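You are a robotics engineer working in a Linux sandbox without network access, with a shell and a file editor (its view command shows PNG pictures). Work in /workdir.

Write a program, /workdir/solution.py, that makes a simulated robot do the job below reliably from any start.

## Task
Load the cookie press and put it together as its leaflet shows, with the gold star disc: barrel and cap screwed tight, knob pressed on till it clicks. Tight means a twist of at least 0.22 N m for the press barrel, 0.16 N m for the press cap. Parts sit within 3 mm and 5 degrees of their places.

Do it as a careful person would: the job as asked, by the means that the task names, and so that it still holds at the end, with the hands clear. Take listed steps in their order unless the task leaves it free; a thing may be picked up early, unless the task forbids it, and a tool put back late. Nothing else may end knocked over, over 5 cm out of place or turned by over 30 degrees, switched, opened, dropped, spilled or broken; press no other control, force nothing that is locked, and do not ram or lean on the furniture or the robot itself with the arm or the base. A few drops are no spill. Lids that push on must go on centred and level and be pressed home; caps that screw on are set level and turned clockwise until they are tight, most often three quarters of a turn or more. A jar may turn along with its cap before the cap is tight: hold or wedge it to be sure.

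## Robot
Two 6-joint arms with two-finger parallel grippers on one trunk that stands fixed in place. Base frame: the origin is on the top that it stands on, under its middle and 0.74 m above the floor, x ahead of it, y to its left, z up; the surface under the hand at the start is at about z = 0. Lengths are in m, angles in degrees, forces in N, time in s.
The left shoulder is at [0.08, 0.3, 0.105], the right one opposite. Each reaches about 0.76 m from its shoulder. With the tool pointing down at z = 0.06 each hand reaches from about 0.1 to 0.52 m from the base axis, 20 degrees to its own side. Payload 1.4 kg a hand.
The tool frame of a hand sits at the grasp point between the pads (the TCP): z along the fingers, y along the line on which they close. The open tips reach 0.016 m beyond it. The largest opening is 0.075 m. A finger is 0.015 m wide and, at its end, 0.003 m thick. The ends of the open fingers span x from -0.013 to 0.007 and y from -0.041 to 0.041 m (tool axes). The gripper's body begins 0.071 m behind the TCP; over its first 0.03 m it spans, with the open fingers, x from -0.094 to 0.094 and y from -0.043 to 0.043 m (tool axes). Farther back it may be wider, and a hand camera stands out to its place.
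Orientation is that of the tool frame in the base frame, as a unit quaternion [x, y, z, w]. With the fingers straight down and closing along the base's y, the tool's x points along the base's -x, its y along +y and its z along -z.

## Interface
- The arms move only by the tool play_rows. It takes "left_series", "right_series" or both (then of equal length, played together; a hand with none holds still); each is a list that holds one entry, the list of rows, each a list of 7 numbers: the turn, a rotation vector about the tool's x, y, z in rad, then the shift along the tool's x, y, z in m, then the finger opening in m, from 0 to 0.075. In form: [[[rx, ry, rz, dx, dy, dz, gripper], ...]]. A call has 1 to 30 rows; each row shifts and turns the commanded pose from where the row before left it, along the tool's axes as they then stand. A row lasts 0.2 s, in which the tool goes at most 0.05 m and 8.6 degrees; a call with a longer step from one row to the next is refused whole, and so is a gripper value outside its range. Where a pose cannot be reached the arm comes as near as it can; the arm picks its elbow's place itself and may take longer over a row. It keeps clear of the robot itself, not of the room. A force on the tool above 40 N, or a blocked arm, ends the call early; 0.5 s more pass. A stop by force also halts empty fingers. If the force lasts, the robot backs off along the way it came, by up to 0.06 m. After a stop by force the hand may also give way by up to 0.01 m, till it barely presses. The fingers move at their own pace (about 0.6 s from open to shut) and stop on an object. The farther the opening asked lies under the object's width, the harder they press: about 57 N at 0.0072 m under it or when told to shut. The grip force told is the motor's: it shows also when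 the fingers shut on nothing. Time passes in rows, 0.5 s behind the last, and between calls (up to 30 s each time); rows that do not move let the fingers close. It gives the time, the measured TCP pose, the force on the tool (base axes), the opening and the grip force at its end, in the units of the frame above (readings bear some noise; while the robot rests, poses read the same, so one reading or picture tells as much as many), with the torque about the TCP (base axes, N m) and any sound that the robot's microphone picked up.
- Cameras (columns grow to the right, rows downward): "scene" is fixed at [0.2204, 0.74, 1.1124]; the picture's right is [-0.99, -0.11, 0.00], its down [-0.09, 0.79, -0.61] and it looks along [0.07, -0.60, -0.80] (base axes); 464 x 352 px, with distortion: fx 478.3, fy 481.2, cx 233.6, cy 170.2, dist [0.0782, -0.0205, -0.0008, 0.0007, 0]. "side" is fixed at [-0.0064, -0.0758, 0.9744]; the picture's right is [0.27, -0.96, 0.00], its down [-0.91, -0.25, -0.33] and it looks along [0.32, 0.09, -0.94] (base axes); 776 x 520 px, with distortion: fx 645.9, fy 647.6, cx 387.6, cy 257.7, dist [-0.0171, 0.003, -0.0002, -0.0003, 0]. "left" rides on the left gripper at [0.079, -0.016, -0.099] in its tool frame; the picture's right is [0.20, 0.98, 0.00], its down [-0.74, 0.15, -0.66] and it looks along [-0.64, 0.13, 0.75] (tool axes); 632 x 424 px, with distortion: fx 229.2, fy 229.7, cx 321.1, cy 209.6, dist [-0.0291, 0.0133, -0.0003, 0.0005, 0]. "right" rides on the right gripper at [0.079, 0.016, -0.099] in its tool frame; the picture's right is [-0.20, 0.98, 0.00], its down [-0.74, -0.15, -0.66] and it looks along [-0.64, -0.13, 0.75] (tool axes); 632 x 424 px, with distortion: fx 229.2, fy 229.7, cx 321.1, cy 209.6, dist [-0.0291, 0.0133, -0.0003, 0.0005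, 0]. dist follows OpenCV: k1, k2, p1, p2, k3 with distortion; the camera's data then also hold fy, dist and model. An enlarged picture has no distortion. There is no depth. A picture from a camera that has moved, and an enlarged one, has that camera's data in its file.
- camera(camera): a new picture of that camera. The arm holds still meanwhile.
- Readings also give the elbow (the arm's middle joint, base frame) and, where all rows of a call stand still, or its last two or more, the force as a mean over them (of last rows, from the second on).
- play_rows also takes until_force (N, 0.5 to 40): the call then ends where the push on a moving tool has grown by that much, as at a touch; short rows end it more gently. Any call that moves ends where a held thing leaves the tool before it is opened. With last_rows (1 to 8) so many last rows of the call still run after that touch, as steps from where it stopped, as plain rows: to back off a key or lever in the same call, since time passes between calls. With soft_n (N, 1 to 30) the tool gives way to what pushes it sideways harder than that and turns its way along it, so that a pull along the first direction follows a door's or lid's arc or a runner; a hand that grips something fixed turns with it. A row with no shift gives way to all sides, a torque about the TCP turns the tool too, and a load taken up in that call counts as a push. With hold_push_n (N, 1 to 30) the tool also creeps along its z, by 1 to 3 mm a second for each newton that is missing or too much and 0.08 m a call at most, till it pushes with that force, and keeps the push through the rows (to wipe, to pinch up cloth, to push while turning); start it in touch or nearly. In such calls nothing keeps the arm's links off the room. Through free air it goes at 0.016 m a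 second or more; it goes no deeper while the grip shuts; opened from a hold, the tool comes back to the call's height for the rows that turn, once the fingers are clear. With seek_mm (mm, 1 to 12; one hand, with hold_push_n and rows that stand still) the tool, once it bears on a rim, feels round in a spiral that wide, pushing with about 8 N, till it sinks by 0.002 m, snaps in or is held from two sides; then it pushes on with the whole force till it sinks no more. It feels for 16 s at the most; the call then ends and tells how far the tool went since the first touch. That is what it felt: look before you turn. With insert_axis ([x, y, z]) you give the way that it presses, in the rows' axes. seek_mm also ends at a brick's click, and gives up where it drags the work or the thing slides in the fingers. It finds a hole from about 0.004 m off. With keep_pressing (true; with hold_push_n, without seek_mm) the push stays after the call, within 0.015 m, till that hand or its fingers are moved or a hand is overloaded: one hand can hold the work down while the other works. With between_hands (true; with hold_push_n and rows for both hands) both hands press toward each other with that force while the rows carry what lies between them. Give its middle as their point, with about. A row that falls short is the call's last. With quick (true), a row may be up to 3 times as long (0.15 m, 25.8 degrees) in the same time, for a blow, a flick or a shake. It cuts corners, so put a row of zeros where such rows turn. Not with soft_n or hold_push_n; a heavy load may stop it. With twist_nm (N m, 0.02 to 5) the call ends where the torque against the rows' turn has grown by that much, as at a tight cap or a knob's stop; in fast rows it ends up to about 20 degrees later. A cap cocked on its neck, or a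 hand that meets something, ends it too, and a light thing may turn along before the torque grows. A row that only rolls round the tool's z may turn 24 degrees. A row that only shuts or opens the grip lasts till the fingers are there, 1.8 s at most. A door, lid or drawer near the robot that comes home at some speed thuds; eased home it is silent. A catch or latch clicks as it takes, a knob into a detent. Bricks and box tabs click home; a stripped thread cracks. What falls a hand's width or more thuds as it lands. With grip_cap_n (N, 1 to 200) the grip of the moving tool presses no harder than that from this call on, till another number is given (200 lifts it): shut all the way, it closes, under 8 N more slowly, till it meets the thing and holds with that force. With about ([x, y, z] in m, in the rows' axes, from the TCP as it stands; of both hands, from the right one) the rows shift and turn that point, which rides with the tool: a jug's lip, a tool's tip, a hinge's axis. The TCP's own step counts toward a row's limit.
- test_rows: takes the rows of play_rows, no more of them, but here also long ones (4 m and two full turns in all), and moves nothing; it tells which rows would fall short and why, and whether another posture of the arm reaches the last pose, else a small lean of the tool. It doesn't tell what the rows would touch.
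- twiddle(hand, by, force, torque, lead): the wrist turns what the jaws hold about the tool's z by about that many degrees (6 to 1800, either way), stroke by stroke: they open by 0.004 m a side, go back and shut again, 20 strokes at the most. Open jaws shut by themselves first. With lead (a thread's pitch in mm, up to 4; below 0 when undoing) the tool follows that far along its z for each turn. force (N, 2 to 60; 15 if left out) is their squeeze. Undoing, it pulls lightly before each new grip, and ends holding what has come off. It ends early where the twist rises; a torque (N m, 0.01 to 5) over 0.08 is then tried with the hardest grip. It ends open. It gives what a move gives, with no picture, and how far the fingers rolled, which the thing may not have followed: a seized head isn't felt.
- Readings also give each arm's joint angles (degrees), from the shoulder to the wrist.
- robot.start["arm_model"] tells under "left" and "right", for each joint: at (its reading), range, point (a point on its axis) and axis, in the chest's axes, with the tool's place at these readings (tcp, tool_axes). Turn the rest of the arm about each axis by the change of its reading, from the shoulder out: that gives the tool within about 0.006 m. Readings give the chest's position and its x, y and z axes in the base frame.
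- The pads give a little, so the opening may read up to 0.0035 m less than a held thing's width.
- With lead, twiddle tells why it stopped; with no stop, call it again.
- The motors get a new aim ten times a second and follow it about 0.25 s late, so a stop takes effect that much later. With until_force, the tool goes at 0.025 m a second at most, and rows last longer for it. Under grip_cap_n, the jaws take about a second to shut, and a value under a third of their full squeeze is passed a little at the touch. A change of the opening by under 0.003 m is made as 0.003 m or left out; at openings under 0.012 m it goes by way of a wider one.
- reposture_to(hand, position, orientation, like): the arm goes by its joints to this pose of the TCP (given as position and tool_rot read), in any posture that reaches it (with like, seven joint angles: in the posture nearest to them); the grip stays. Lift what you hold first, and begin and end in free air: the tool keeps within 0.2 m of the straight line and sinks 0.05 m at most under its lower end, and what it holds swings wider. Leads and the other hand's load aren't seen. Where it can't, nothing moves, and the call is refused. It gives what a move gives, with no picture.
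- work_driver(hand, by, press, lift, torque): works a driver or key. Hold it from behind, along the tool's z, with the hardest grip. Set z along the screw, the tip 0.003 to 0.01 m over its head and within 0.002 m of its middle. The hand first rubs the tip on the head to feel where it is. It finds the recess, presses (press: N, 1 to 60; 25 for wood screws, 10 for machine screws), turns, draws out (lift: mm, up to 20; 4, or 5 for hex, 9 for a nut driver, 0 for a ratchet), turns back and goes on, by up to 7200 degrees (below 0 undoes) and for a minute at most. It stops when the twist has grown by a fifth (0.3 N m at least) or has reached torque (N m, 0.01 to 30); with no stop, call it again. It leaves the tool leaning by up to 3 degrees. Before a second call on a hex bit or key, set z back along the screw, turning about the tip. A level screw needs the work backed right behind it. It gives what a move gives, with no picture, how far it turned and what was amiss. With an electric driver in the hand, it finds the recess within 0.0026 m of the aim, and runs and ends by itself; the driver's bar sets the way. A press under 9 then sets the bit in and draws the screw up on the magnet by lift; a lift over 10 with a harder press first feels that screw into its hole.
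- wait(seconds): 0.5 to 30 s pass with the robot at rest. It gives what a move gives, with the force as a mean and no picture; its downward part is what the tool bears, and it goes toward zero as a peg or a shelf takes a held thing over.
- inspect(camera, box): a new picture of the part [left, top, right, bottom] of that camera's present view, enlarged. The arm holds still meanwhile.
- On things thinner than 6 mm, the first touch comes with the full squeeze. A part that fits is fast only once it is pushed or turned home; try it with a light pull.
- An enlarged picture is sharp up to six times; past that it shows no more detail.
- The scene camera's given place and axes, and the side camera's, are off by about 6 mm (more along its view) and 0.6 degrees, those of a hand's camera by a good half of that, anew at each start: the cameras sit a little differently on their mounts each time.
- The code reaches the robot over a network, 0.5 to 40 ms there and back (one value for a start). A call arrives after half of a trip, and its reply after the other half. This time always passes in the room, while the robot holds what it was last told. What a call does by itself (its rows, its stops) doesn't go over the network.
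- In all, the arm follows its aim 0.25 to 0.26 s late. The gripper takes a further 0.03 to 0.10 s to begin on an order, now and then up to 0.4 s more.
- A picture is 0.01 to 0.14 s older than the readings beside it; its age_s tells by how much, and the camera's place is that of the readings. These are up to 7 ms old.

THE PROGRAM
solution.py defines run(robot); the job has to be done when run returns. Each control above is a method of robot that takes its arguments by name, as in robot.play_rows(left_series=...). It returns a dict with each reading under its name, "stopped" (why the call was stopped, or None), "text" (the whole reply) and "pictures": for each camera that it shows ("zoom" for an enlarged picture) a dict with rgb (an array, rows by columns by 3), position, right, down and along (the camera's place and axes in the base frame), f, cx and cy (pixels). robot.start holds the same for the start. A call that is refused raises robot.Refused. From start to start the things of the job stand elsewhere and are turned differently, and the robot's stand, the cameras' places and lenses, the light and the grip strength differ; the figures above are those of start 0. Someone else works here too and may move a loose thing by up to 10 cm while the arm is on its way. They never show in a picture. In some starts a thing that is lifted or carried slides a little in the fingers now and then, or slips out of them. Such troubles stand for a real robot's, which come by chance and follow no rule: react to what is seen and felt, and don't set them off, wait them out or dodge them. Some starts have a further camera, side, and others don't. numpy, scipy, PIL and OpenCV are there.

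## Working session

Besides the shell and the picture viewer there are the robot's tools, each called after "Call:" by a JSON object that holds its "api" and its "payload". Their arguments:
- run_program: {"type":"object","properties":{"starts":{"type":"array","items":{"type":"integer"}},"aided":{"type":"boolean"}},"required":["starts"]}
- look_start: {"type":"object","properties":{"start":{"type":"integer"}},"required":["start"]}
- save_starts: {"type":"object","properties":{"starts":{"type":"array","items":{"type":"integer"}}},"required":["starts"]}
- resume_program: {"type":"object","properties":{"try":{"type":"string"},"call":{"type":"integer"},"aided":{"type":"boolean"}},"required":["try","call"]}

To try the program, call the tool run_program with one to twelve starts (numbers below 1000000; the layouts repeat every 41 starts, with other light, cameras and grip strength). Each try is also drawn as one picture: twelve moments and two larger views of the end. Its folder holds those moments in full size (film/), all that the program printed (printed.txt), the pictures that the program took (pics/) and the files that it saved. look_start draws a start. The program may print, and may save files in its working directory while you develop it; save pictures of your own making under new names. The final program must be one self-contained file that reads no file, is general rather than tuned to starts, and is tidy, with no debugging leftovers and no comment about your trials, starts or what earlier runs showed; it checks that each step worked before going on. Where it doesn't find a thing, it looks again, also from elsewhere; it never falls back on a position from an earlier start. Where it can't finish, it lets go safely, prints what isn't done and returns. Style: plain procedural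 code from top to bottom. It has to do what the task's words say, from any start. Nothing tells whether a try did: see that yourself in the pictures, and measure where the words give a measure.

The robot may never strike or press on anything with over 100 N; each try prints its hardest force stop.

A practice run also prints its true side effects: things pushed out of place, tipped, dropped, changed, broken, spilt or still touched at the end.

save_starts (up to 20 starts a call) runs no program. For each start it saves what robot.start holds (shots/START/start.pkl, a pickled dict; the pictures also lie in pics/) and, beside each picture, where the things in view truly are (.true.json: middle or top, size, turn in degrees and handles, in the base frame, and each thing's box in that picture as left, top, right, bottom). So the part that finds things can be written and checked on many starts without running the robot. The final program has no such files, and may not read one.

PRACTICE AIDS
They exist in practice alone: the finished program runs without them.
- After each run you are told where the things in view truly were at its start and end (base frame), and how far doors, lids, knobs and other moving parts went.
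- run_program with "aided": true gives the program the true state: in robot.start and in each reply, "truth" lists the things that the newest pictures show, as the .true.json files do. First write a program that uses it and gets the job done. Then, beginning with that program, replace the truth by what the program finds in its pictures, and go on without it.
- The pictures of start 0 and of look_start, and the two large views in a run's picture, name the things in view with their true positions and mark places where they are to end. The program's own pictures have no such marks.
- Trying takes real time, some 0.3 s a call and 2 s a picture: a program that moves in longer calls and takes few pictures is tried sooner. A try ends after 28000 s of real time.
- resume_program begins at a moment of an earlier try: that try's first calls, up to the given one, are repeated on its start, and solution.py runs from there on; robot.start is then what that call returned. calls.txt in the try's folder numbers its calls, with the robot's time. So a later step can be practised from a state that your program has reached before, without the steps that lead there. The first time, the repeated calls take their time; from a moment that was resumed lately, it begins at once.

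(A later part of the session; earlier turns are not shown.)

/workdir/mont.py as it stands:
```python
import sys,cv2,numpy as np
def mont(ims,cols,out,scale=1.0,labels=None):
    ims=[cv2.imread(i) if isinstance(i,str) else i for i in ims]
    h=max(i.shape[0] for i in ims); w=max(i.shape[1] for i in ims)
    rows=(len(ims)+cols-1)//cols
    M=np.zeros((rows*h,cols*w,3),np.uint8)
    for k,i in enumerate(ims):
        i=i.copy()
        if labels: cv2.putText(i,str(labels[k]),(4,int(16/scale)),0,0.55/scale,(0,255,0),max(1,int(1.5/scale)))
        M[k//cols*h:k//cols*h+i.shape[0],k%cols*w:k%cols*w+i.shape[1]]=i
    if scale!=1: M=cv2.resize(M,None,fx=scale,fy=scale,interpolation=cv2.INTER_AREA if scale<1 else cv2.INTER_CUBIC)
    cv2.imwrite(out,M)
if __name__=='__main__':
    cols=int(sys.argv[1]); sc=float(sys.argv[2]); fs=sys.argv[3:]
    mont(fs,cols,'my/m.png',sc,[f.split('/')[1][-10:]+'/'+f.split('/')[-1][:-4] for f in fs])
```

```bash
cd /workdir && cat src/b_sight.py
```

```text
# ---------------------------------------------------------------- the parts

# Sections through the round parts: radius, height, and whether that corner shows as an edge.
DISC = [(0, 0, 0), (22.8, 0, 1), (22.8, 4, 1), (0, 4, 0)]
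DOUGH = [(0, 0, 0), (17.6, 0, 1), (19.5, 2, 1), (19.5, 22, 1), (17.6, 24, 1), (0, 24, 0)]
SECTIONS = {
    "foot": [(36, 0, 0), (40, 0, 1), (40, 2.9, 0), (41, 2.9, 1), (41, 7, 1), (29.8, 21.5, 0),
             (29.45, 34, 1), (25.95, 34, 1), (24.6, 32.6, 1), (24.6, 20, 1), (18.9, 20, 1),
             (18.9, 15.8, 1)],
    "gold disc": DISC, "silver disc": DISC, "black disc": DISC,
    "barrel": [(20.7, 0, 1), (23.8, 0, 1), (23.8, 11.3, 1), (26.5, 11.5, 1), (26.5, 22, 1),
               (23.5, 22, 1), (23.5, 93, 0), (23.8, 93, 1), (23.8, 105, 1), (22, 105, 1),
               (20.7, 103.7, 1), (20.7, 93, 1), (23.4, 93, 0), (23.4, 11.3, 0), (20.7, 11.3, 1)],
    "brown dough": DOUGH, "cream dough": DOUGH, "pink dough": DOUGH,
    "plunger": [(0, 0, 0), (20, 0, 1), (20, 10.2, 1), (5.42, 10.2, 1), (5.42, 72, 1),
                (3.7, 72, 0), (3.7, 83, 1), (0, 83, 0)],
    "cap": [(24, 0, 1), (27.8, 0, 0), (28.45, 0.6, 1), (28.45, 15.2, 1), (27.8, 16, 1),
            (7.6, 16, 1), (6.06, 14.5, 1), (6.06, 11.6, 1), (7.6, 10, 1), (24, 10, 0)],
    "collar": [(7.6, 0, 1), (12.3, 0, 1), (13, 0.7, 1), (13, 13.3, 1), (12.3, 14, 1),
               (7.6, 14, 1), (6.1, 12.5, 1), (6.1, 1.5, 1)],
    "knob": [(4.1, 0, 1), (10.92, 0, 1), (10.92, 10.6, 1), (18.87, 15.4, 1), (18.87, 24.8, 1),
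             (14.5, 28, 0), (8, 29.4, 0), (0, 30, 0), (0, 12, 0), (4.1, 12, 0)],
    "mouth": [(20.7, 0, 1), (23.8, 0, 1), (23.8, 12, 1), (22, 12, 1), (20.7, 10.7, 1)],
    "rod": [(0, 0, 0), (5.42, 0, 0), (5.42, 20, 1), (3.7, 20, 0), (3.7, 31, 1), (0, 31, 0)],
}
RADIUS = {name: max(r for r, z, edge in corners) for name, corners in SECTIONS.items()}
LENGTH = {name: max(z for r, z, edge in corners) for name, corners in SECTIONS.items()}

# The edges of a finger that the hand's camera sees, in the tool frame with y from the pad.
FINGER = np.array([(7.2, 21.9, -49.4), (7.4, 6.4, -12.8), (6.9, 1.9, 14.3), (6.2, -0.6, 14.6),
                   (-5.5, -0.8, 13.3), (-45.7, 1.4, -31.0)])


def alone(name):
    """A shape lists parts on one axis, each with the height at which it begins."""
    return ((name, 0.0),)


def extent(shape):
    """The lowest and the highest point of a shape on its axis, and its radius."""
    return (min(height for name, height in shape),
            max(height + LENGTH[name] for name, height in shape),
            max(RADIUS[name] for name, height in shape))


def lowest_point(name, poses):
    corners = np.array(SECTIONS[name])
    upward = axis_of(poses)[..., 2:]
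    drop = corners[:, 1] * upward - corners[:, 0] * np.sqrt(np.maximum(1 - upward ** 2, 0))
    return origin(poses)[..., 2] + drop.min(axis=-1)


@lru_cache(maxsize=50)
def solid_of(shape):
    """The inside of a shape, as a map over height and radius in quarters of a mm."""
    solid = np.zeros((1000, 200), np.uint8)
    for name, height in shape:
        corners = np.array(SECTIONS[name])[:, :2] + [0, height + 2]
        cv2.fillPoly(solid, [np.int32(corners * 64)], 1, shift=4)
    return cv2.erode(solid, np.ones((3, 3), np.uint8)) > 0


@lru_cache(maxsize=3000)
def contour(shape, out, up, step, pieces=None):
    """Points on a shape's rims and sides as seen from (out, 0, up): place, direction, visible."""
    samples = []
    for name, height in pieces or shape:
        corners = np.array(SECTIONS[name], float) + [0, height, 0]
        for (r, z, edge), (dr, dz, _) in zip(corners, np.roll(corners, -1, axis=0) - corners):
            count = max(8, int(2 * np.pi * r / step)) if edge else 0
            for turn in (np.arange(count) + 0.5) * 360 / max(count, 1):
                samples.append((r, z, turn, 0, 1, 0, 1))
            if dz > 0.5 and r > 0:
                graze = (dz * r + dr * (up - z)) / (dz * max(out, 1e-3))
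                turn = np.degrees(np.arccos(np.clip(graze, -1, 1)))
                count = max(1, int(np.hypot(dr, dz) / step))
                samples += [(r + share * dr, z + share * dz, sign * turn, dr, 0, dz, abs(graze) < 1)
                            for share in (np.arange(count) + 0.5) / count for sign in (1, -1)]
    r, z, turn, dr, around, dz, visible = np.array(samples).T
    c, s = cos(turn), sin(turn)
    points = np.c_[r * c, r * s, z]
    directions = unit(np.c_[dr * c - around * s, dr * s + around * c, dz])
    steps = np.r_[np.arange(0.7, 10, 0.7), np.arange(10, 110, 1.5)]
    rays = points[:, None] + unit([out, 0, up] - points)[:, None] * steps[:, None]
    row = np.clip(4 * rays[..., 2] + 8.5, 0, 999).astype(int)
    column = np.clip(4 * norm(rays[..., :2], axis=-1) + 0.5, 0, 199).astype(int)
    return points, directions, (visible > 0) & ~solid_of(shape)[row, column].any(axis=1)


def facing(poses, eye):
    """The same poses, rolled about their axes so that x points to the eye's side."""
    seen = origin(inv(poses) @ eye)
    return poses @ spin(Z, atan(seen[..., 1], seen[..., 0])), norm(seen[..., :2], axis=-1), seen[..., 2]


# ---------------------------------------------------------------- pictures

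WHOLE_VIEW = (0, 0, 632, 424)
FOCAL, CENTRE = 229.0, np.array([321.0, 210.0])
DIRECTIONS = 12


def eye_pose(hand):
    return tool_pose(hand) @ arms[hand]["mount"]


def project(picture, points):
    seen = apply(inv(picture["eye"]), points)
    return picture["centre"] + picture["focal"] * seen[..., :2] / np.maximum(seen[..., 2:], 1)


def pixel_values(image, pixels, outside):
    column, row = np.moveaxis(np.rint(pixels).astype(int), -1, 0)
    inside = (column >= 0) & (row >= 0) & (column < image.shape[1]) & (row < image.shape[0])
    return np.where(inside, image[row * inside, column * inside], outside)


def cover(picture, points):
    """Mark what lies behind the hull of these points as hidden."""
    hull = cv2.convexHull(np.int32(np.clip(project(picture, points), -9999, 9999)))
    cv2.fillConvexPoly(picture["open"], hull, 0)
    cv2.polylines(picture["open"], [hull], True, 0, int(picture["focal"] / 100) + 2)


def take_picture(hand, box=WHOLE_VIEW):
    shot = job["robot"].inspect(camera=hand, box=[int(side) for side in box])["pictures"]["zoom"]
    rgb = np.float32(shot["rgb"])
    picture = {"hand": hand, "rgb": rgb, "tone": np.sqrt(rgb + 8), "eye": eye_pose(hand),
               "focal": shot["f"], "centre": np.array([shot["cx"], shot["cy"]]),
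               "open": np.ones(rgb.shape[:2], np.uint8)}
    tool, half = tool_pose(hand), arms[hand]["gap"] / 2
    for side in (1, -1):
        for piece in ([*FINGER[1:5], (7.4, 0, -13), (-30, 6, -13), (-30, 0, -13)],
                      [*FINGER[:2], (7.4, 0, -13), (7, 0, -58), (-30, 6, -13), (-30, 0, -13),
                       (-94, 0, -58), (-94, 20, -58)]):
            cover(picture, apply(tool, (np.array(piece) + half * Y) * [1, side, 1]))
    cover(picture, apply(tool, np.array([(x, y, z) for x in (2, -94) for y in (-44, 44)
                                         for z in (-66, -90)])))
    return picture


def close_up(hand, point, radius):
    """An enlarged picture of a ball about this point, or None where that is out of view."""
    seen = apply(inv(eye_pose(hand)), point[None])[0]
    middle = CENTRE + FOCAL * seen[:2] / max(seen[2], 1)
    if np.any(middle < 0) or np.any(middle > WHOLE_VIEW[2:]):
        return None
    half = max(FOCAL * radius * norm(seen) / seen[2] ** 2, 32)
    return take_picture(hand, np.clip(np.r_[middle - half, middle + half], 0, WHOLE_VIEW[2:] * 2))


def edge_distances(picture):
    """For each direction, a map of the distance to the nearest edge that runs that way."""
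    if "distances" not in picture:
        tone = cv2.GaussianBlur(picture["tone"], (0, 0), 0.8 + picture["focal"] / 2000)
        slope = cv2.Sobel(tone, -1, 1, 0) + 1j * cv2.Sobel(tone, -1, 0, 1)
        slope = 100 * np.sqrt((slope ** 2).sum(axis=2))
        faint = max(40, 2.5 * np.median(abs(slope)))
        edges = cv2.Canny(np.int16(slope.real), np.int16(slope.imag), faint, 1.6 * faint,
                          L2gradient=True) > 0
        way = (np.angle(slope) / np.pi + 0.5) * DIRECTIONS
        maps = []
        for k in range(DIRECTIONS):
            along = abs((way - k + DIRECTIONS / 2) % DIRECTIONS - DIRECTIONS / 2) < 1.3
            maps.append(cv2.distanceTransform(np.uint8(~(edges & along)), cv2.DIST_L2, 3))
        picture["distances"] = np.where(picture["open"] > 0, np.minimum(maps, 999), np.nan)
    return picture["distances"]


def edge_support(picture, points, directions, width):
    """How well the picture bears out an edge at each point: 0 to 1, NaN where it is hidden."""
    maps = edge_distances(picture)
    pixels = project(picture, points)
    step = project(picture, points + 0.5 * directions) - pixels
    way = np.rint(np.arctan2(step[..., 1], step[..., 0]) / np.pi * DIRECTIONS).astype(int)
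    column, row = np.moveaxis(np.rint(pixels).astype(int), -1, 0)
    inside = (column >= 0) & (row >= 0) & (column < maps.shape[2]) & (row < maps.shape[1])
    distance = np.where(inside, maps[way % DIRECTIONS, row * inside, column * inside], np.nan)
    return 1 / (1 + (distance / width) ** 2)


def rate_poses(picture, shape, poses, width, step, pieces=None):
    """The share of a shape's contour that shows in the picture, for many poses at once."""
    low, high, radius = extent(shape)
    middle = (low + high) / 2
    poses, out, up = facing(poses, picture["eye"])
    away = 1.3 ** round(np.log(np.median(np.hypot(out, up - middle))) / np.log(1.3))
    rises, which = np.unique(4 * np.rint(atan(up - middle, out) / 4), return_inverse=True)
    ratings = np.zeros(len(poses))
    for k, rise in enumerate(rises):
        points, directions, visible = contour(shape, away * cos(rise), middle + away * sin(rise), step, pieces)
        group = poses[which == k]
        support = edge_support(picture, apply(group, points[visible]),
                               directions[visible] @ np.swapaxes(group[:, :3, :3], 1, 2), width)
        ratings[which == k] = np.nan_to_num(support, nan=0.35).mean(axis=1)
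    return ratings


def scatter(poses, pivot, count, distance, angle):
    """Random poses about these, turned about the point at the pivot's height on their axes."""
    poses = np.repeat(poses.reshape(-1, 4, 4), count, axis=0)
    noise = job["random"].normal(size=(2, len(poses), 3))
    noise[:, ::count] = 0
    return (shift(noise[0] * distance) @ poses @ shift(pivot * Z) @ spin(noise[1] * angle)
            @ shift(-pivot * Z))


def edge_equations(picture, points, directions, pivot, width):
    """Normal equations for the shift and turn that bring these edges onto the picture's."""
    pixels = project(picture, points)
    along = unit(project(picture, points + 0.1 * directions) - pixels)
    across = np.c_[-along[:, 1], along[:, 0]]
    blur = round(max(0.9, width / 4), 1)
    if blur not in picture:
        picture[blur] = cv2.GaussianBlur(picture["tone"], (0, 0), blur)
    pace = max(0.5, blur / 2)
    reach = int((2.5 * width + 1) / pace) + 2
    offsets = pace * np.arange(-reach, reach + 1)
    tones = 0
    for aside in (-1.5 * blur, 0, 1.5 * blur):
        grid = np.float32((pixels + aside * along)[:, None] + offsets[:, None] * across[:, None])
        tones += cv2.remap(picture[blur], grid, None, cv2.INTER_LINEAR, None, cv2.BORDER_REPLICATE)
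    contrast = norm(tones[:, 2:] - tones[:, :-2], axis=2) * blur / pace / 2.4
    before, here, after = contrast[:, :-2], contrast[:, 1:-1], contrast[:, 2:]
    offsets = offsets[2:-2] + pace / 2 * (before - after) / np.minimum(before - 2 * here + after, -1e-6)
    weights = ((here > before) & (here >= after)) * here ** 2 / (here ** 2 + 0.25)
    weights = weights * np.exp(-0.5 * (offsets / width) ** 2)
    best = np.arange(len(points)), weights.argmax(axis=1)
    in_view = pixel_values(picture["open"], pixels, 0)
    weight, offset = weights[best] * in_view, offsets[best] * (weights[best] > 0)
    pull = np.stack([((project(picture, points + 0.1 * way) - pixels) * across).sum(axis=1) * 10
                     for way in (X, Y, Z)], axis=1)
    slopes = np.c_[pull, np.radians(np.cross(points - pivot, pull))]
    trust = weight / max(width, 2.0) ** 2
    return (slopes.T * trust) @ slopes, slopes.T @ (trust * offset), weight.sum(), in_view.sum()


def polish(picture, shape, pose, expected, spread, widths=(3, 2, 1.2, 1.2)):
    """Fit a shape to the picture's edges; spread tells how far it may lie from what is expected."""
    low, high, radius = extent(shape)
    middle = (low + high) / 2
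    prior = np.diag(1 / np.repeat(spread, 3) ** 2)
    for width in widths:
        pose, out, up = facing(pose, picture["eye"])
        points, directions, visible = contour(shape, float(out), float(up), min(1.5, radius / 14))
        for _ in range(3):
            pivot = origin(pose, middle)
            matrix, vector, weight, in_view = edge_equations(
                picture, apply(pose, points[visible]), directions[visible] @ pose[:3, :3].T, pivot, width)
            astray = np.r_[pivot - origin(expected, middle), turn_of(swing(axis_of(expected), axis_of(pose)))]
            roll = np.r_[0, 0, 0, axis_of(pose)]
            step = np.linalg.solve(matrix + prior + 1e3 * np.outer(roll, roll), vector - prior @ astray)
            pose = shift(pivot + step[:3]) @ spin(step[3:]) @ shift(-pivot) @ pose
    return pose, weight / max(in_view, 0.6 * visible.sum())


def fit_shape(picture, shape, guesses, spread):
    """The pose near these guesses that best explains the picture, and its rating from 0 to 1."""
    low, high, radius = extent(shape)
    middle = (low + high) / 2
    guesses = guesses.reshape(-1, 4, 4)
    scale = picture["focal"] / max(apply(inv(picture["eye"]), origin(guesses, middle))[0, 2], 30)
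    size = np.hypot(radius, high - middle)
    distance, angle = spread
    poses = scatter(guesses, middle, 1500 // len(guesses), distance, angle)
    for _ in range(7):
        slack = max(distance, np.radians(angle) * size / 2)
        ratings = rate_poses(picture, shape, poses, max(1.2, slack * scale / 4), round(size / 7))
        poses = poses[np.argsort(-ratings)[:20]]
        best = poses[[0, 4, 12]]
        distance, angle = 0.6 * distance, 0.65 * angle
        poses = scatter(poses, middle, 30, distance, angle)
    if len(guesses) == 1:
        fits = [polish(picture, shape, pose, guesses[0], spread) for pose in (*best, guesses[0])]
    else:
        fits = [polish(picture, shape, pose, pose, spread) for pose in best]
    return max(fits, key=lambda fit: fit[1])


def calibrate_mount(hand):
    """Find how the camera sits on the hand from the outlines of the fingers."""
    views = []
    for opening in (75, 30, 0):
        set_fingers(hand, opening)
        picture = take_picture(hand, (160, 130, 480, 344))
        picture["open"][:], picture["eye"] = 1, MOUNT[hand]
        points, directions = [], []
        for side in (1, -1):
            corners = (FINGER + arms[hand]["gap"] / 2 * Y) * [1, side, 1]
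            for k, count in enumerate((16, 12, 2, 4 * (opening > 60), 16 * (opening > 15))):
                run = corners[k + 1] - corners[k]
                points += [corners[k] + (share + 0.5) / count * run for share in range(count)]
                directions += [unit(run)] * count
        views.append((picture, np.array(points), np.array(directions)))
    offsets = np.zeros((1, 3))
    for spread in (5, 2.5, 1.2, 0.6):
        offsets = np.repeat(offsets, 3000 // len(offsets), axis=0)
        offsets = offsets + spread * job["random"].normal(size=offsets.shape)
        support = sum(np.nansum(edge_support(picture, points - offsets[:, None], directions, 1 + spread),
                                axis=1) for picture, points, directions in views)
        offsets = offsets[np.argsort(-support)[:20]]
    prior = np.diag(1 / np.repeat([3.5, 0.3], 3) ** 2)
    pivot, astray = origin(MOUNT[hand]), np.r_[offsets[0], 0, 0, 0]
    for width in np.repeat([4, 2, 1.2], 4):
        arms[hand]["mount"] = shift(pivot + astray[:3]) @ spin(astray[3:]) @ shift(-pivot) @ MOUNT[hand]
        matrix, vector = prior.copy(), -prior @ astray
        for picture, points, directions in views:
            picture["eye"] = arms[hand]["mount"]
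            equations = edge_equations(picture, points, directions, pivot, width)
            matrix, vector = matrix + equations[0], vector - equations[1]
        astray += np.linalg.solve(matrix, vector)
```

```bash
cd /workdir && cat src/c_find.py; cat off.py
```

```text
# ---------------------------------------------------------------- finding things

# A paint is log(red / green), log(blue / green) and log(green), each beyond that of the table's
# wood, followed by how much each may vary.
TEAL = (-0.8, 0.28, 0.05, 0.3, 0.1, 0.5)
PAPER = (-0.16, 0.22, 0.2, 0.04, 0.06, 0.5)
# For each part: its paint, the height and radius of the painted piece, and the tilts it may rest at.
LOOKS = {
    "cap": (TEAL, 12, 28, (0, 0, 0, 15, 180)),
    "gold disc": ((0.05, -0.7, 0.1, 0.15, 0.25, 0.5), 3, 23, (0, 0, 0, 15)),
    "foot": ((-0.12, 0.19, 0.0, 0.06, 0.08, 0.6), 20, 40, (0,)),
    "collar": ((0.35, -0.25, -0.05, 0.12, 0.17, 0.4), 9, 13, (0, 0, 25, 90)),
    "pink dough": ((0.24, 0.33, -0.05, 0.07, 0.08, 0.4), 15, 20, (0, 0, 23, 90)),
    "brown dough": ((0.17, 0.09, -0.7, 0.06, 0.06, 0.3), 15, 20, (0, 0, 23, 90)),
    "cream dough": ((-0.11, 0.03, 0.45, 0.08, 0.06, 0.28), 22, 19, (0, 0, 23, 90)),
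    "barrel": ((-0.6, 0.26, -0.1, 0.22, 0.1, 0.5), 17, 16, (92, 92, 92, 84, 99, 0, 180)),
    "knob": (TEAL, 20, 18, (0, 0, 20, 62, 94, 160, 180)),
    "plunger": ((-0.16, 0.24, 0.3, 0.04, 0.06, 0.35), 9, 20, (0, 0, 20, 20, 95, 103)),
    "black disc": ((-0.14, 0.26, -0.9, 0.06, 0.09, 0.5), 3, 23, (0,)),
    "silver disc": ((-0.16, 0.24, 0.16, 0.04, 0.06, 0.45), 3, 23, (0,)),
}
# Heights at which parts stand upright until they are moved: on the table, on pegs, on the board.
STANDS_AT = {"foot": 0, "gold disc": 18, "silver disc": 18, "black disc": 18, "cap": 10, "collar": 10}
PALE = ("cream dough", "plunger")  # hard to tell from the dough board by paint
CELL = 3.0
TABLE = np.stack(np.meshgrid(np.arange(0, 640, CELL), np.arange(-680, 560, CELL), [20.0], indexing="ij"), -1)[:, :, 0]


def colour_logs(picture):
    if "logs" not in picture:
        picture["logs"] = np.log(cv2.GaussianBlur(picture["rgb"], (0, 0), 0.8) + 4)
    return np.moveaxis(picture["logs"], -1, 0)


def overview(hand):
    """A picture of the camera's whole view; it also tells the colour of the table's wood."""
    picture = take_picture(hand)
    pixels = project(picture, TABLE[20:-25].reshape(-1, 3))
    column, row = np.rint(pixels[pixel_values(picture["open"], pixels, 0) > 0]).astype(int).T
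    if len(row) > 500:
        red, green, blue = colour_logs(picture)[:, row, column]
        arms[hand]["wood"].append(np.median([red - green, blue - green, green], axis=1))
    return picture


def likeness(picture, paint):
    """How well each pixel matches a paint; an overexposed channel may be brighter than it reads."""
    reddish, bluish, level = paint[:3] + np.median(arms[picture["hand"]]["wood"], axis=0)
    red, green, blue = colour_logs(picture)
    green = np.where(green > np.log(252), np.maximum(green, blue - bluish), green)
    red = np.where(red > np.log(252), np.maximum(red, green + reddish), red)
    misses = np.stack([red - green - reddish, blue - green - bluish, green - level], axis=-1) / paint[3:]
    return np.float32(np.exp(-0.5 * (misses ** 2).sum(axis=-1)) * picture["open"])


def peaks(scores, least, count):
    """The places on the table with the highest scores in their neighbourhoods."""
    tops = (scores == cv2.dilate(scores, np.ones((9, 9)))) & (scores > least)
    return list(TABLE[tops][np.argsort(-scores[tops])[:count]])


def likely_spots(picture, name):
    """Where a patch of a part's paint and size shows or, on a ground of that paint, its outline."""
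    paint, height, radius, tilts = LOOKS[name]
    eye, pixels = origin(picture["eye"]), np.float32(project(picture, TABLE))
    from_above = cv2.remap(likeness(picture, paint), pixels, None, cv2.INTER_LINEAR)
    patch, ground = (cv2.GaussianBlur(from_above, (0, 0), share * radius / CELL) for share in (0.6, 1.3))
    is_near = norm(TABLE - eye, axis=-1) < 520
    painted, outline = is_near & (patch > 0.15), np.zeros(patch.shape)
    if name in PALE and painted.any():
        rays = TABLE[painted] - eye
        poses = shift(eye + rays * (height + 5 - eye[2]) / rays[:, 2:] - height * Z)
        outline[painted] = rate_poses(picture, alone(name), poses, 2.0, 6)
    return peaks((patch - 0.8 * ground) * is_near, 0.02, 6) + peaks(outline, 0.4, 3)


def resting_poses(picture, name, spot, count):
    """Random poses in which a part could lie with its painted piece in line with this spot."""
    paint, height, radius, tilts = LOOKS[name]
    random = job["random"]
    poses = (spin(Z, random.uniform(0, 360, count)) @ spin(Y, random.choice(tilts, count))
             @ spin(random.normal(0, 2, (count, 3))) @ shift(-height * Z))
    level = random.uniform(-3, 20 if "disc" in name else 12, count) - lowest_point(name, poses)
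    ray = spot + random.normal(0, 2 + RADIUS[name] / 8, (count, 3)) * [1, 1, 0] - origin(picture["eye"])
    return shift(origin(picture["eye"]) + ray * ((level - origin(picture["eye"])[2]) / ray[:, 2])[:, None]) @ poses


def has_paint(picture, name, pose):
    """How much of the part's painted piece shows its paint."""
    paint, height, radius, tilts = LOOKS[name]
    points, directions, visible = contour(alone(name), *map(float, facing(pose, picture["eye"])[1:]), 3)
    points = points[abs(points[:, 2] - height) < (6 if name == "barrel" else 23)] - height * Z
    points = np.vstack([share * points for share in (0.6, 0.75, 0.9)]) + height * Z
    pixels = project(picture, apply(facing(pose, picture["eye"])[0], points))
    return np.percentile(pixel_values(likeness(picture, paint), pixels, 0), 75)


def is_taken(name, pose):
    """Whether another part is known to lie there."""
    middle = origin(pose, LOOKS[name][1])
    return any(norm(origin(there, LOOKS[other][1]) - middle) < 0.7 * max(RADIUS[name], RADIUS[other]) + 8
               for other, there in places.items()
               if other != name and not (name == "foot" and other in job["stack"]))


def look_closely(hand, shape, guesses, spread):
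    """Fit a shape in an enlarged picture: its pose and rating."""
    low, high, radius = extent(shape)
    guesses = guesses.reshape(-1, 4, 4)
    middles = origin(guesses, (low + high) / 2)
    size = np.hypot(radius, (high - low) / 2) + np.median(norm(middles - middles[0], axis=1))
    picture = close_up(hand, middles[0], size + 2 * spread[0] + 4)
    return (guesses[0], 0.0) if picture is None else fit_shape(picture, shape, guesses, spread)


def detect(picture, name):
    """Look for a part anywhere in an overview: the poses that bear a close look, with ratings."""
    shape = alone(name) + (("barrel", 24),) * (name == "foot" and "barrel" in job["stack"])
    candidates, found = [], []
    for spot in likely_spots(picture, name):
        poses = resting_poses(picture, name, spot, 2000 if LENGTH[name] > 50 else 600)
        ratings = rate_poses(picture, shape, poses, 1.5, round(RADIUS[name] / 4))
        best = np.argsort(-ratings)[:30]
        shiny = name in ("foot", "barrel")
        if ratings[best[0]] > (0.36 if shiny else 0.5) and has_paint(picture, name, poses[best[0]]) > 0.2:
            candidates.append((ratings[best[0]], poses[best]))
    for _, guesses in sorted(candidates, key=lambda candidate: -candidate[0])[:3]:
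        if any(norm(origin(pose, 10) - origin(guesses[0], 10)) < 8 for pose, rating in found):
            continue
        pose, rating = look_closely(picture["hand"], shape, guesses, (3, 6))
        odd_tilt = min(abs(angle_between(axis_of(pose), Z) - tilt) for tilt in LOOKS[name][3])
        rating -= 0.004 * odd_tilt
        if rating > 0.5 and has_paint(picture, name, pose) > 0.3:
            found.append((pose, rating))
    return found


def is_resting(name, pose):
    """Whether a part with this pose would lie on the table, a board or a peg."""
    return -7 < lowest_point(name, pose) < (25 if "disc" in name else 17)


def find_leaflet(pictures):
    """Place the leaflet: its z runs up the face from the middle of the lower edge, x into it."""
    half = LEAFLET_WIDTH / 2
    across = np.linspace(12 - half, half - 12, 21)
    on = np.array([(0, y, z) for y in across for z in (6, 30, 55)]
                  + [(0, y, z) for y in across[[0, -1]] for z in range(10, 70, 6)])
    off = np.array([(0, y, z) for y in across for z in (-8, -20)]
                   + [(0, y, z) for y in (-half - 20, -half - 8, half + 8, half + 20) for z in range(5, 65, 6)])
    maps = [np.where(picture["open"] > 0, cv2.dilate(likeness(picture, PAPER), np.ones((3, 3))), np.nan)
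            for picture in pictures]
    guesses = job["random"].uniform((340, -320, -8), (640, 220, 8), (2500, 3))
    for spread in (10, 5, 3, 0):
        poses = shift(guesses * [1, 1, 0]) @ spin(Z, guesses[:, 2]) @ spin(Y, LEAFLET_LEAN)
        ratings = 0
        for picture, paper in zip(pictures, maps):
            for points, sign in ((on, 1), (off, -1)):
                values = pixel_values(paper, project(picture, apply(poses, points)), np.nan)
                ratings = ratings + sign * np.nansum(values - 0.3, axis=1) / len(points)
        best = np.argsort(-ratings)[:20]
        guesses = np.repeat(guesses[best], 25, axis=0)
        guesses += job["random"].normal(0, spread, guesses.shape) * [1, 1, 0.2]
    if ratings[best[0]] > 0.25:
        job["leaflet"] = poses[best[0]]


def find_board(pictures, names):
    """Place the board that carries these parts by its upper edges."""
    carried = np.array([origin(places[name]) for name in names if name in places])
    if len(carried):
        shares = np.linspace(-0.9, 0.9, 10)
        outline = BOARD * np.array([(s, side, 1) for side in (-1, 1) for s in shares]
                                   + [(side, s, 1) for side in (-1, 1) for s in shares])
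        directions = np.repeat([X, Y], 20, axis=0)
        guesses = job["random"].uniform((-70, -70, -7), (70, 70, 7), (3000, 3)) + carried.mean(axis=0) * [1, 1, 0]
        for spread in (4, 2, 1, 0):
            poses = shift(guesses * [1, 1, 0]) @ spin(Z, guesses[:, 2])
            ratings = sum(np.nansum(edge_support(picture, apply(poses, outline), directions, 1.5 + spread / 2) - 0.3, axis=1)
                          for picture in pictures)
            best = np.argsort(-ratings)[:20]
            guesses = np.repeat(guesses[best], 20, axis=0)
            guesses += job["random"].normal(0, spread, guesses.shape) * [1, 1, 0.4]
        job["boards"].append(poses[best[0]])


def without_leaflet(picture):
    """A copy of an overview in which the leaflet, with its drawings of the parts, is hidden."""
    picture = dict(picture, open=picture["open"].copy())
    if job["leaflet"] is not None:
        face = apply(job["leaflet"], np.array([(0, y, z) for y in np.linspace(-0.5, 0.5, 15) * LEAFLET_WIDTH
                                               for z in np.linspace(15, LEAFLET_LENGTH, 8)]))
        face = face[apply(inv(picture["eye"]), face)[:, 2] > 30]
        if len(face):
            cover(picture, face)
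    return picture


def sighted_poses(errors):
    """All sightings in the base frame, if the arms have these errors."""
    hands, names, joints, poses, ratings = (np.array(column) for column in zip(*job["sightings"]))
    ranges = norm(origin(poses) - origin(MOUNT["left"]) * [1, 0, 1], axis=1)
    for hand, error in zip(HANDS, errors):
        mine = hands == hand
        if mine.any():
            poses[mine] = true_links(hand, joints[mine], error)[3] @ poses[mine]
    return names, poses, ratings, (ranges / 220) ** 2


def calibration_misfit(deviations):
    """How far the sightings disagree with each other and with the heights that parts stand at."""
    names, poses, ratings, noise = sighted_poses(USUAL_ERROR + ERROR_SPREAD * deviations.reshape(2, -1))
    misfit, shares = [], []
    for name in set(names) & set(STANDS_AT):
        mine, blur = poses[names == name], noise[names == name, None]
        one, other = np.triu_indices(len(mine), 1)
        alone_misfit = np.c_[origin(mine)[:, 2] - STANDS_AT[name], 100 * axis_of(mine)[:, :2]] / blur
        misfit += [alone_misfit, origin(mine[one] - mine[other], LENGTH[name]) / np.hypot(blur[one], blur[other])]
        shares += [1] * len(mine) + [2 / len(mine)] * len(one)
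    misfit = np.vstack(misfit)
    size = (misfit ** 2).sum(axis=1) + 1e-9
    softened = misfit * np.sqrt(np.array(shares) * 9 * np.log1p(size / 9) / size)[:, None]
    return np.r_[softened.ravel(), deviations]


def calibrate_arms():
    """Fit both arms' errors to all sightings so far."""
    if any(sighting[1] in STANDS_AT for sighting in job["sightings"]):
        deviations = np.ravel([(arms[hand]["error"] - USUAL_ERROR) / ERROR_SPREAD for hand in HANDS])
        deviations = least_squares(calibration_misfit, deviations, max_nfev=25, ftol=1e-4).x
        for hand, row in zip(HANDS, deviations.reshape(2, -1)):
            arms[hand]["error"] = USUAL_ERROR + ERROR_SPREAD * row


def place_sighted_parts():
    """Give each part the pose that most of its sightings agree on; how many do, for each part."""
    places.clear()
    counts = dict.fromkeys(LOOKS, 0)
    if job["sightings"]:
        names, poses, ratings, noise = sighted_poses([arms[hand]["error"] for hand in HANDS])
        for name in LOOKS:
            mine = [k for k in np.flatnonzero(names == name)
                    if is_resting(name, poses[k]) and not is_taken(name, poses[k])]
            if mine:
                ends = origin(poses[mine], LENGTH[name] / 2 if "dough" in name else LENGTH[name])
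                agree = norm(ends[:, None] - ends, axis=2) < 12
                votes = agree @ (ratings[mine] - 0.45) + 0.1 * (ratings[mine] - 0.1 * noise[mine])
                places[name], counts[name] = poses[mine][votes.argmax()], agree[votes.argmax()].sum()
    return counts


def note_sightings(picture, names):
    hand = picture["hand"]
    for name in names:
        for pose, rating in detect(picture, name):
            job["sightings"].append((hand, name, arms[hand]["joints"], inv(tool_pose(hand)) @ pose, rating))


def survey_view(hand, overviews):
    """Take in one view: refine the arms' errors, the leaflet's place and those of the parts."""
    overviews.append(dict(overview(hand), joints=arms[hand]["joints"]))
    if job["leaflet"] is None:
        find_leaflet(overviews[-1:])
    note_sightings(without_leaflet(overviews[-1]), STANDS_AT)
    calibrate_arms()
    for picture in overviews:
        picture["eye"] = true_links(picture["hand"], picture["joints"])[3] @ arms[picture["hand"]]["mount"]
    find_leaflet(overviews)
    counts = place_sighted_parts()
    note_sightings(without_leaflet(overviews[-1]), [name for name in LOOKS if name not in STANDS_AT and counts[name] < 3])
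    place_sighted_parts()
# offline harness: fake robot that serves pictures from a collected survey
import os; os.environ['OMP_NUM_THREADS']='1'; os.environ['OPENBLAS_NUM_THREADS']='1'
import pickle,glob,sys,time,re
for f in sorted(glob.glob('/workdir/src/[a-w]_*.py')): exec(compile(open(f).read(),f,'exec'))
from mont import mont
cv2.setNumThreads(1)
np.set_printoptions(precision=2,suppress=True,linewidth=200)
TRUTH=pickle.load(open('/workdir/truth.pkl','rb'))
TRUTH[7]['plunger knob']=TRUTH[7].get('plunger knob')
TRUTH[23]['cookie press leaflet']=dict(centre=[.502,-.195,.133],yaw=-91,tilt=0)
TN={'foot':'cookie press foot','gold disc':'gold star disc','silver disc':'silver sun disc','black disc':'black cross disc','barrel':'press barrel','brown dough':'brown dough round','cream dough':'cream dough round','pink dough':'pink dough round','plunger':'press plunger','cap':'press cap','collar':'orange stop collar','knob':'plunger knob'}
DATA={int(re.findall(r'start(\d+)',d)[0]):d for d in glob.glob('/workdir/runs/01[01]_start*/')}
class Fake:
    def __init__(s,n):
        s.L=pickle.load(open(DATA[n]+'log.pkl','rb')); s.F=sorted(glob.glob(DATA[n]+'pics/*zoom.png')); s.n=0
    def at(s,h,tag):
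        s.i=[i for i,l in enumerate(s.L) if l['hand']==h and l['tag']==tag][0]; l=s.L[s.i]; arms[h].update(joints=l['q'],gap=l['gap']); s.mos=None
    def fing(s,h,g):
        s.i=[i for i,l in enumerate(s.L) if l['hand']==h and l['tag']=='fing'][(75,30,0).index(g)]; l=s.L[s.i]; arms[h].update(joints=l['q'],gap=l['gap'])
    def im(s,i): return cv2.imread(s.F[i])[:,:,::-1]
    def warp(s,i,f,cx,cy,size):
        l=s.L[i]; k=f/l['f']; M=np.array([[k,0,cx-k*l['cx']],[0,k,cy-k*l['cy']]])
        im=np.float32(s.im(i)); return cv2.warpAffine(im,M,size,flags=cv2.INTER_CUBIC,borderMode=cv2.BORDER_REPLICATE),cv2.warpAffine(np.ones(im.shape[:2],np.float32),M,size,borderValue=0)
    def inspect(s,camera,box):
        l=s.L[s.i]; s.n+=1
        if list(box)==l['box']: return {'pictures':{'zoom':dict(rgb=s.im(s.i),f=l['f'],cx=l['cx'],cy=l['cy'])}}
        if s.mos is None:
            g=(450,642,416,(1264,842)); w,_=s.warp(s.i,*g); acc=w*1e-3; ws=1e-3
            for k in range(1,5):
                t,m=s.warp(s.i+k,*g); m=m[...,None]; t=t*((w*m).sum((0,1))/(t*m).sum((0,1))); acc=acc+t*m; ws=ws+m
            s.mos=acc/ws
        w,h=box[2]-box[0],box[3]-box[1]; k=min(632/w,424/h,3.5); f=229*k; cx=(321-box[0])*k; cy=(210-box[1])*k; z=f/450
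        im=cv2.warpAffine(s.mos,np.array([[z,0,cx-z*642],[0,z,cy-z*416]]),(int(w*k),int(h*k)),flags=cv2.INTER_CUBIC,borderMode=cv2.BORDER_REPLICATE)
        return {'pictures':{'zoom':dict(rgb=np.uint8(np.clip(im,0,255)),f=f,cx=cx,cy=cy)}}
def set_fingers(h,g,force=0): job['robot'].fing(h,g)
def begin(n):
    pass
    job.clear(); places.clear(); job.update(robot=Fake(n),random=np.random.default_rng(0),sightings=[],leaflet=None,boards=[])
    for h in HANDS: arms[h]=dict(opening=75,error=USUAL_ERROR.copy(),mount=MOUNT[h],held=None,wood=[])
    for h in HANDS: calibrate_mount(h)
def draw(pic,shape,pose,im=None,col=(0,255,0)):
    im=np.uint8(pic['rgb'][:,:,::-1]).copy() if im is None else im
    pose,out,up=facing(pose,pic['eye']); P,T,v=contour(shape,float(out),float(up),2.0)
    for p in project(pic,apply(pose,P[v])):
        if abs(p).max()<5000: cv2.circle(im,(int(p[0]*16),int(p[1]*16)),12,col,-1,cv2.LINE_AA,4)
    return im
def tmid(n,name):
    t=TRUTH[n].get(TN[name]); return None if t is None else np.array(t['centre'])*1000
class Run:
    """the log of a real run"""
    def __init__(s,d):
        s.d=glob.glob(f'/workdir/runs/{d}/')[0]; L=pickle.load(open(s.d+'log.pkl','rb')); s.pics,s.plays,s.marks=L['pics'],L['plays'],L['marks']; s.F=sorted(glob.glob(s.d+'pics/*zoom.png'),key=lambda f:int(os.path.basename(f).split('_')[0])); s.F=s.F[len(s.F)-len(s.pics):]; s.n=int(re.findall(r'start(\d+)',s.d)[0])%41
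    def state(s,k):
        j,a,p=pickle.loads(s.marks[k][2]); job.clear(); job.update(j,robot=s); arms.update(a); places.clear(); places.update(p)
    def inspect(s,camera,box):
        l=s.pics[s.i]; return {'pictures':{'zoom':dict(rgb=cv2.imread(s.F[s.i])[:,:,::-1],f=l['f'],cx=l['cx'],cy=l['cy'])}}
    def pic(s,i):
        s.i=i; l=s.pics[i]; arms[l['hand']].update(joints=l['q'],gap=l['gap'])
        return overview(l['hand']) if l['box']==list(WHOLE_VIEW) else take_picture(l['hand'])
    def wides(s): return [i for i,l in enumerate(s.pics) if l['box']==list(WHOLE_VIEW)]
def pose_of(r,h):
    T=shift(1000*np.array(r[h+'_position'])); T[:3,:3]=Rotation.from_quat(r[h+'_tool_rot']).as_matrix(); return T
def jac(h,q):
    T=links(h,q)[3]; Ts=links(h,q+1e-3*np.eye(6))[3]
    return np.c_[(origin(Ts)-origin(T))/1000,np.radians(turn_of(Ts@inv(T)))].T/np.radians(1e-3)
def scat(x,y,label='',w=220,h=180):
    im=np.full((h,w,3),255,np.uint8); ok=np.isfinite(x)&np.isfinite(y); x,y=x[ok],y[ok]; a,b=abs(x).max()*1.1+1e-9,abs(y).max()*1.1+1e-9
    cv2.line(im,(0,h//2),(w,h//2),(200,)*3); cv2.line(im,(w//2,0),(w//2,h),(200,)*3); cv2.rectangle(im,(0,0),(w,h),(0,0,0))
    for k,(u,v) in enumerate(zip(x,y)): cv2.circle(im,(int(w/2*(1+u/a)),int(h/2*(1-v/b))),2,(int(255*(1-k/len(x))),0,int(255*k/len(x))),-1)
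    cv2.putText(im,'%s x%.2f y%.2f'%(label,a,b),(3,12),0,0.4,(0,0,0)); return im
def scene(n):
    """places from the truth, with the press built up to the collar"""
    job.clear(); places.clear(); T=TRUTH[n]; job.update(free=HANDS,random=np.random.default_rng(0),boards=[],failures=0,busy=None,stack={'foot':0,'barrel':24,'plunger':96,'cap':119,'collar':135})
    for h in HANDS: arms[h]=dict(opening=75,gap=75,error=USUAL_ERROR.copy(),mount=MOUNT[h],held=None,post=posture(h,PARKED),joints=posture(h,PARKED))
    t=T['cookie press leaflet']; job['leaflet']=shift(np.array(t['centre'])*[1000,1000,0])@spin(Z,t['yaw']+90)@shift(-96.5*X)@spin(Y,28)
    for b in ('dough board','press parts board'):
        if T.get(b): job['boards'].append(shift(np.array(T[b]['centre'])*[1000,1000,0])@spin(Z,T[b]['yaw']+90))
    for k in ('silver disc','black disc','knob','foot'):
        if tmid(n,k) is not None: places[k]=shift(tmid(n,k)-LENGTH[k]/2*Z)
    set_press(places['foot'])
```

```bash
cd /workdir && cat t30.py; cat feas.py; cat my/z_body.py; timeout 500 python3 t30.py | tail -30
```

```text
from off import *
from scipy.optimize import minimize
import collections
scene(3)
OK,BAD=pickle.load(open('my/body.pk','rb'))
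for q in ([81,27,87,30,-7,-7],[80,22,99,16,-8,-6],[80,38,69,47,-13,-27],[83,26,88,30,0,4],[83,34,73,44,4,13],[78,25,96,19,-15,-16],[35,-35,135,41,2,5]): BAD.append((np.array(q,float),57))
Q=np.array([q for q,g in BAD+OK]); G=np.array([g for q,g in BAD+OK]); y=np.r_[np.ones(len(BAD)),np.zeros(len(OK))]>0
import off
off.true_links=lambda h,j,e=None: links(h,j)
C=np.zeros((len(Q),54,3))
for g in set(G): C[G==g],R=arm_balls('right',Q[G==g],g)
U,F,W,T=links('right',Q)
C,R=C[:,5:],R[5:]; grp=np.array([0]*4+[1]*3+[2]*2+[3]*2+[4]*9+[5]+([6]*7+[7]*7)*2); GN='fore wrist body stalk palm cam tip gusset'.split()
def segd(P,A,B):
    d=B-A; t=np.clip(((P-A)*d).sum(-1)/(d*d).sum(-1),0,1); return norm(P-A-t[...,None]*d,axis=-1)
UP=segd(C,origin(U)[:,None],origin(U,200)[:,None]); UP[:,:4]=999
Cm=C.copy(); Cm[...,1]=abs(Cm[...,1])-300; Cm[...,0]-=60
def box(P,lo,hi):
    o=np.maximum(lo-P,P-hi); return norm(np.maximum(o,0),axis=-1)+np.minimum(o.max(-1),0)
def model(p):
    plate=box(Cm,np.array([-36,-100,-50]),np.array([p[0],100,p[1]]))-p[2]
    hous=np.hypot(np.hypot(Cm[...,0]-p[3],Cm[...,1]),np.maximum(Cm[...,2]-p[4],0))-p[5]
    pole=np.hypot(C[...,0]-p[6],C[...,1])-p[7]
    pb=np.hypot(np.hypot(C[...,0]-p[8],C[...,1]),np.maximum(C[...,2]-p[9],0))-p[10]
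    return np.stack([plate,hous,pole,pb,UP-p[11]],-1)-(R+np.r_[p[12:19],0][grp])[:,None]
p0=np.array([36,20,20, 0,70,50, -50,50, -30,50,60, 45, 0,0,0,0,0,0,0.])
def loss(p,s):
    d=model(p).reshape(len(Q),-1).min(1); return (np.logaddexp(0,np.where(y,d,-d)/s)*np.where(y,4,1)).sum()+(((p-p0)/30)**2).sum()
p=p0
for s in (6,3): p=minimize(loss,p,args=(s,),method='L-BFGS-B',options=dict(maxfun=700,eps=0.5)).x
print(p.round()); D=model(p); d=D.reshape(len(Q),-1).min(1)
print('bad',np.percentile(d[y],[0,25,50,75,90,97,100]),'ok',np.percentile(d[~y],[0,1,3,5,10]))
ON='plate hous pole pb up'.split()
w=[(GN[grp[k//5]],ON[k%5]) for k in D.reshape(len(Q),-1).argmin(1)]
print(collections.Counter(a for a,b in zip(w,y) if b)); print(d[y][-7:],w[len(BAD)-7:len(BAD)])
for i in np.argsort(-d*y)[:12]: print(Q[i].round(),origin(T[i]).round(),w[i],d[i].round())
from off import *
import builtins
def print(*a):
    if not str(a[0]).startswith('  plan'): builtins.print(*a,flush=True)
def full(n):
    scene(n); T=TRUTH[n]; foot=places['foot']; job['stack']={'foot':0}; places.clear()
    for k in LOOKS:
        t=T.get(TN[k])
        if t is None: continue
        P=shift(tmid(n,k))@spin(Z,t['yaw'])
        if k=='barrel': P=P@spin(Y,92)
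        places[k]=P@shift(-LENGTH[k]/2*Z)
        if k in ('plunger','knob') or 'dough' in k: places[k]=shift(max(0,-lowest_point(k,places[k]))*Z)@places[k]
    places['foot']=foot
def solve(name):
    """simulate the chain of regrasps"""
    log=[]
    for _ in range(4):
        if plan_fitting(name): return log+['fit']
        for upright, leans in ((True, ALL_LEANS), (False, SIDEWAYS_LEANS)):
            goals,costs=table_goals(name,places[name],upright); st=[shift(2*Z)@goals,shift(STAND_OFF*Z)@goals]
            plan=plan_grasp(name,st,costs,leans)
            if plan: break
        else: return log+['NONE']
        hand,pose,grasp=plan; keep=places.pop(name)
        goals, costs = map(np.concatenate, zip(*(table_goals(name, pose, u) for u in (True, False))))
        tools=[shift(h*Z)@goals@grasp for h in (STAND_OFF,2)]
        c=costs+posture_costs(hand,[*tools,tools[1]@shift(-STAND_OFF*Z)],opening_for(name))+6*tools[1][:,2,1]**2
        places[name]=goals[c.argmin()]; log.append((hand[0],round(atan(grasp[0,2],-grasp[2,2])),origin(places[name]).round().astype(int)[:2].tolist(),round(axis_of(places[name])[2],1)))
    return log+['LOOP']
if __name__=='__main__':
  for n in range(int(sys.argv[1]),int(sys.argv[2])):
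    for flip in (0,180):
        full(n); t=time.time()
        if 'barrel' not in places: continue
        m=origin(places['barrel'],52.5); places['barrel']=shift(m)@spin(Z,flip)@shift(-m)@places['barrel']
        print(n,flip,m.round(),axis_of(places['barrel']).round(1),solve('barrel'),'%.1fs'%(time.time()-t))
def run(robot):
    begin(robot); rnd=np.random.default_rng(5); hand='right'
    for h in HANDS:
        slide(h, shift([-25, 0, 20]) @ tool_pose(h) @ spin(Y, -10), 5)
        drive(h, [posture(h, PARKED)], 30)
    home=np.array([20.,5,85,70,0,0]); drive(hand,[home],30)
    out=[]
    while len(out)<700:
        p=rnd.uniform((20,-480,10),(260,260,200))
        T=shift(p)@spin(Z,rnd.uniform(0,360))@spin(Y,180-rnd.uniform(0,75))@spin(Z,rnd.choice([0,180])+rnd.normal(0,25))
        q=solve_joints(hand,T)
        if joint_room(q)<4: continue
        C,R=arm_balls(hand,q,75)
        if (C[:,2]-R).min()<-3: continue
        qs=home+(q-home)*(1-(1-np.linspace(0,1,31))**1.6)[:,None]
        qs[0]=arms[hand]['command']
        P=links(hand,qs)[3]; M=inv(P[:-1])@P[1:]
        g=float(rnd.choice([0.075,0.057,0.03]))
        rows=[r+[g] for r in np.c_[np.radians(turn_of(M)),origin(M)/1000].tolist()]
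        try: t=robot.test_rows(right_series=[rows])['text']
        except robot.Refused as e: t='REFUSED '+str(e)
        out.append((qs,g,t))
    pickle.dump((out,arms['left']['joints']),open('body.pkl','wb'))
    for o in out[:3]: print(o[2][:300])
[ 32.  53.   7.   1. 113.  64. -55.  42. -11.  77.  50.  40. -40. -28. -15.  -6.   3. -22.   4.]
bad [-32.29 -12.58  -6.29   0.45   4.03   8.98  71.97] ok [-21.73 -10.    -4.21  -1.02   5.6 ]
Counter({('tip', 'plate'): 32, ('gusset', 'hous'): 28, ('cam', 'hous'): 26, ('palm', 'hous'): 17, ('tip', 'hous'): 12, ('gusset', 'pb'): 12, ('cam', 'up'): 11, ('gusset', 'plate'): 9, ('palm', 'pb'): 8, ('wrist', 'pole'): 8, ('palm', 'pole'): 7, ('fore', 'pole'): 6, ('tip', 'pb'): 6, ('cam', 'pole'): 5, ('cam', 'pb'): 4, ('wrist', 'pb'): 2, ('stalk', 'hous'): 2, ('wrist', 'hous'): 1, ('palm', 'plate'): 1})
[-2.39 -4.02 -7.26 -1.72 -1.18 -4.92 45.27] [('tip', 'plate'), ('tip', 'plate'), ('tip', 'plate'), ('tip', 'plate'), ('tip', 'plate'), ('tip', 'plate'), ('cam', 'hous')]
[86. 44. 35. 80. 34. 52.] [161. 186. 173.] ('tip', 'hous') 72.0
[ 35. -35. 135.  41.   2.   5.] [ 256. -165.  123.] ('cam', 'hous') 45.0
[84. 44. 37. 73. 12. -5.] [148. 194. 159.] ('tip', 'hous') 35.0
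[86. 15. 89. 74. 31. 66.] [137.  25. 122.] ('cam', 'pole') 17.0
[ 86.  -3. 115.  25.  18.  52.] [110. 100. 138.] ('cam', 'pole') 12.0
[  86.   46.   46.   75.   18. -103.] [188. 206. 130.] ('gusset', 'hous') 9.0
[ 88.  13. 100.  66.   0. -48.] [102.   1.  81.] ('gusset', 'pb') 9.0
[ 53. -59. 156.  35.  13.  18.] [ 198. -159.   84.] ('stalk', 'hous') 7.0
[ 52. -29. 141.  69. -23. -94.] [ 127. -177.   55.] ('tip', 'plate') 7.0
[ 18. -29. 142.  66.  -2. -58.] [ 184. -294.   54.] ('gusset', 'hous') 6.0
[102.  30. 100.  43.  65. -88.] [143. 117. 120.] ('fore', 'pole') 6.0
[101.  21. 109. -13.  45. -10.] [ 92. 200. 118.] ('tip', 'hous') 6.0
```

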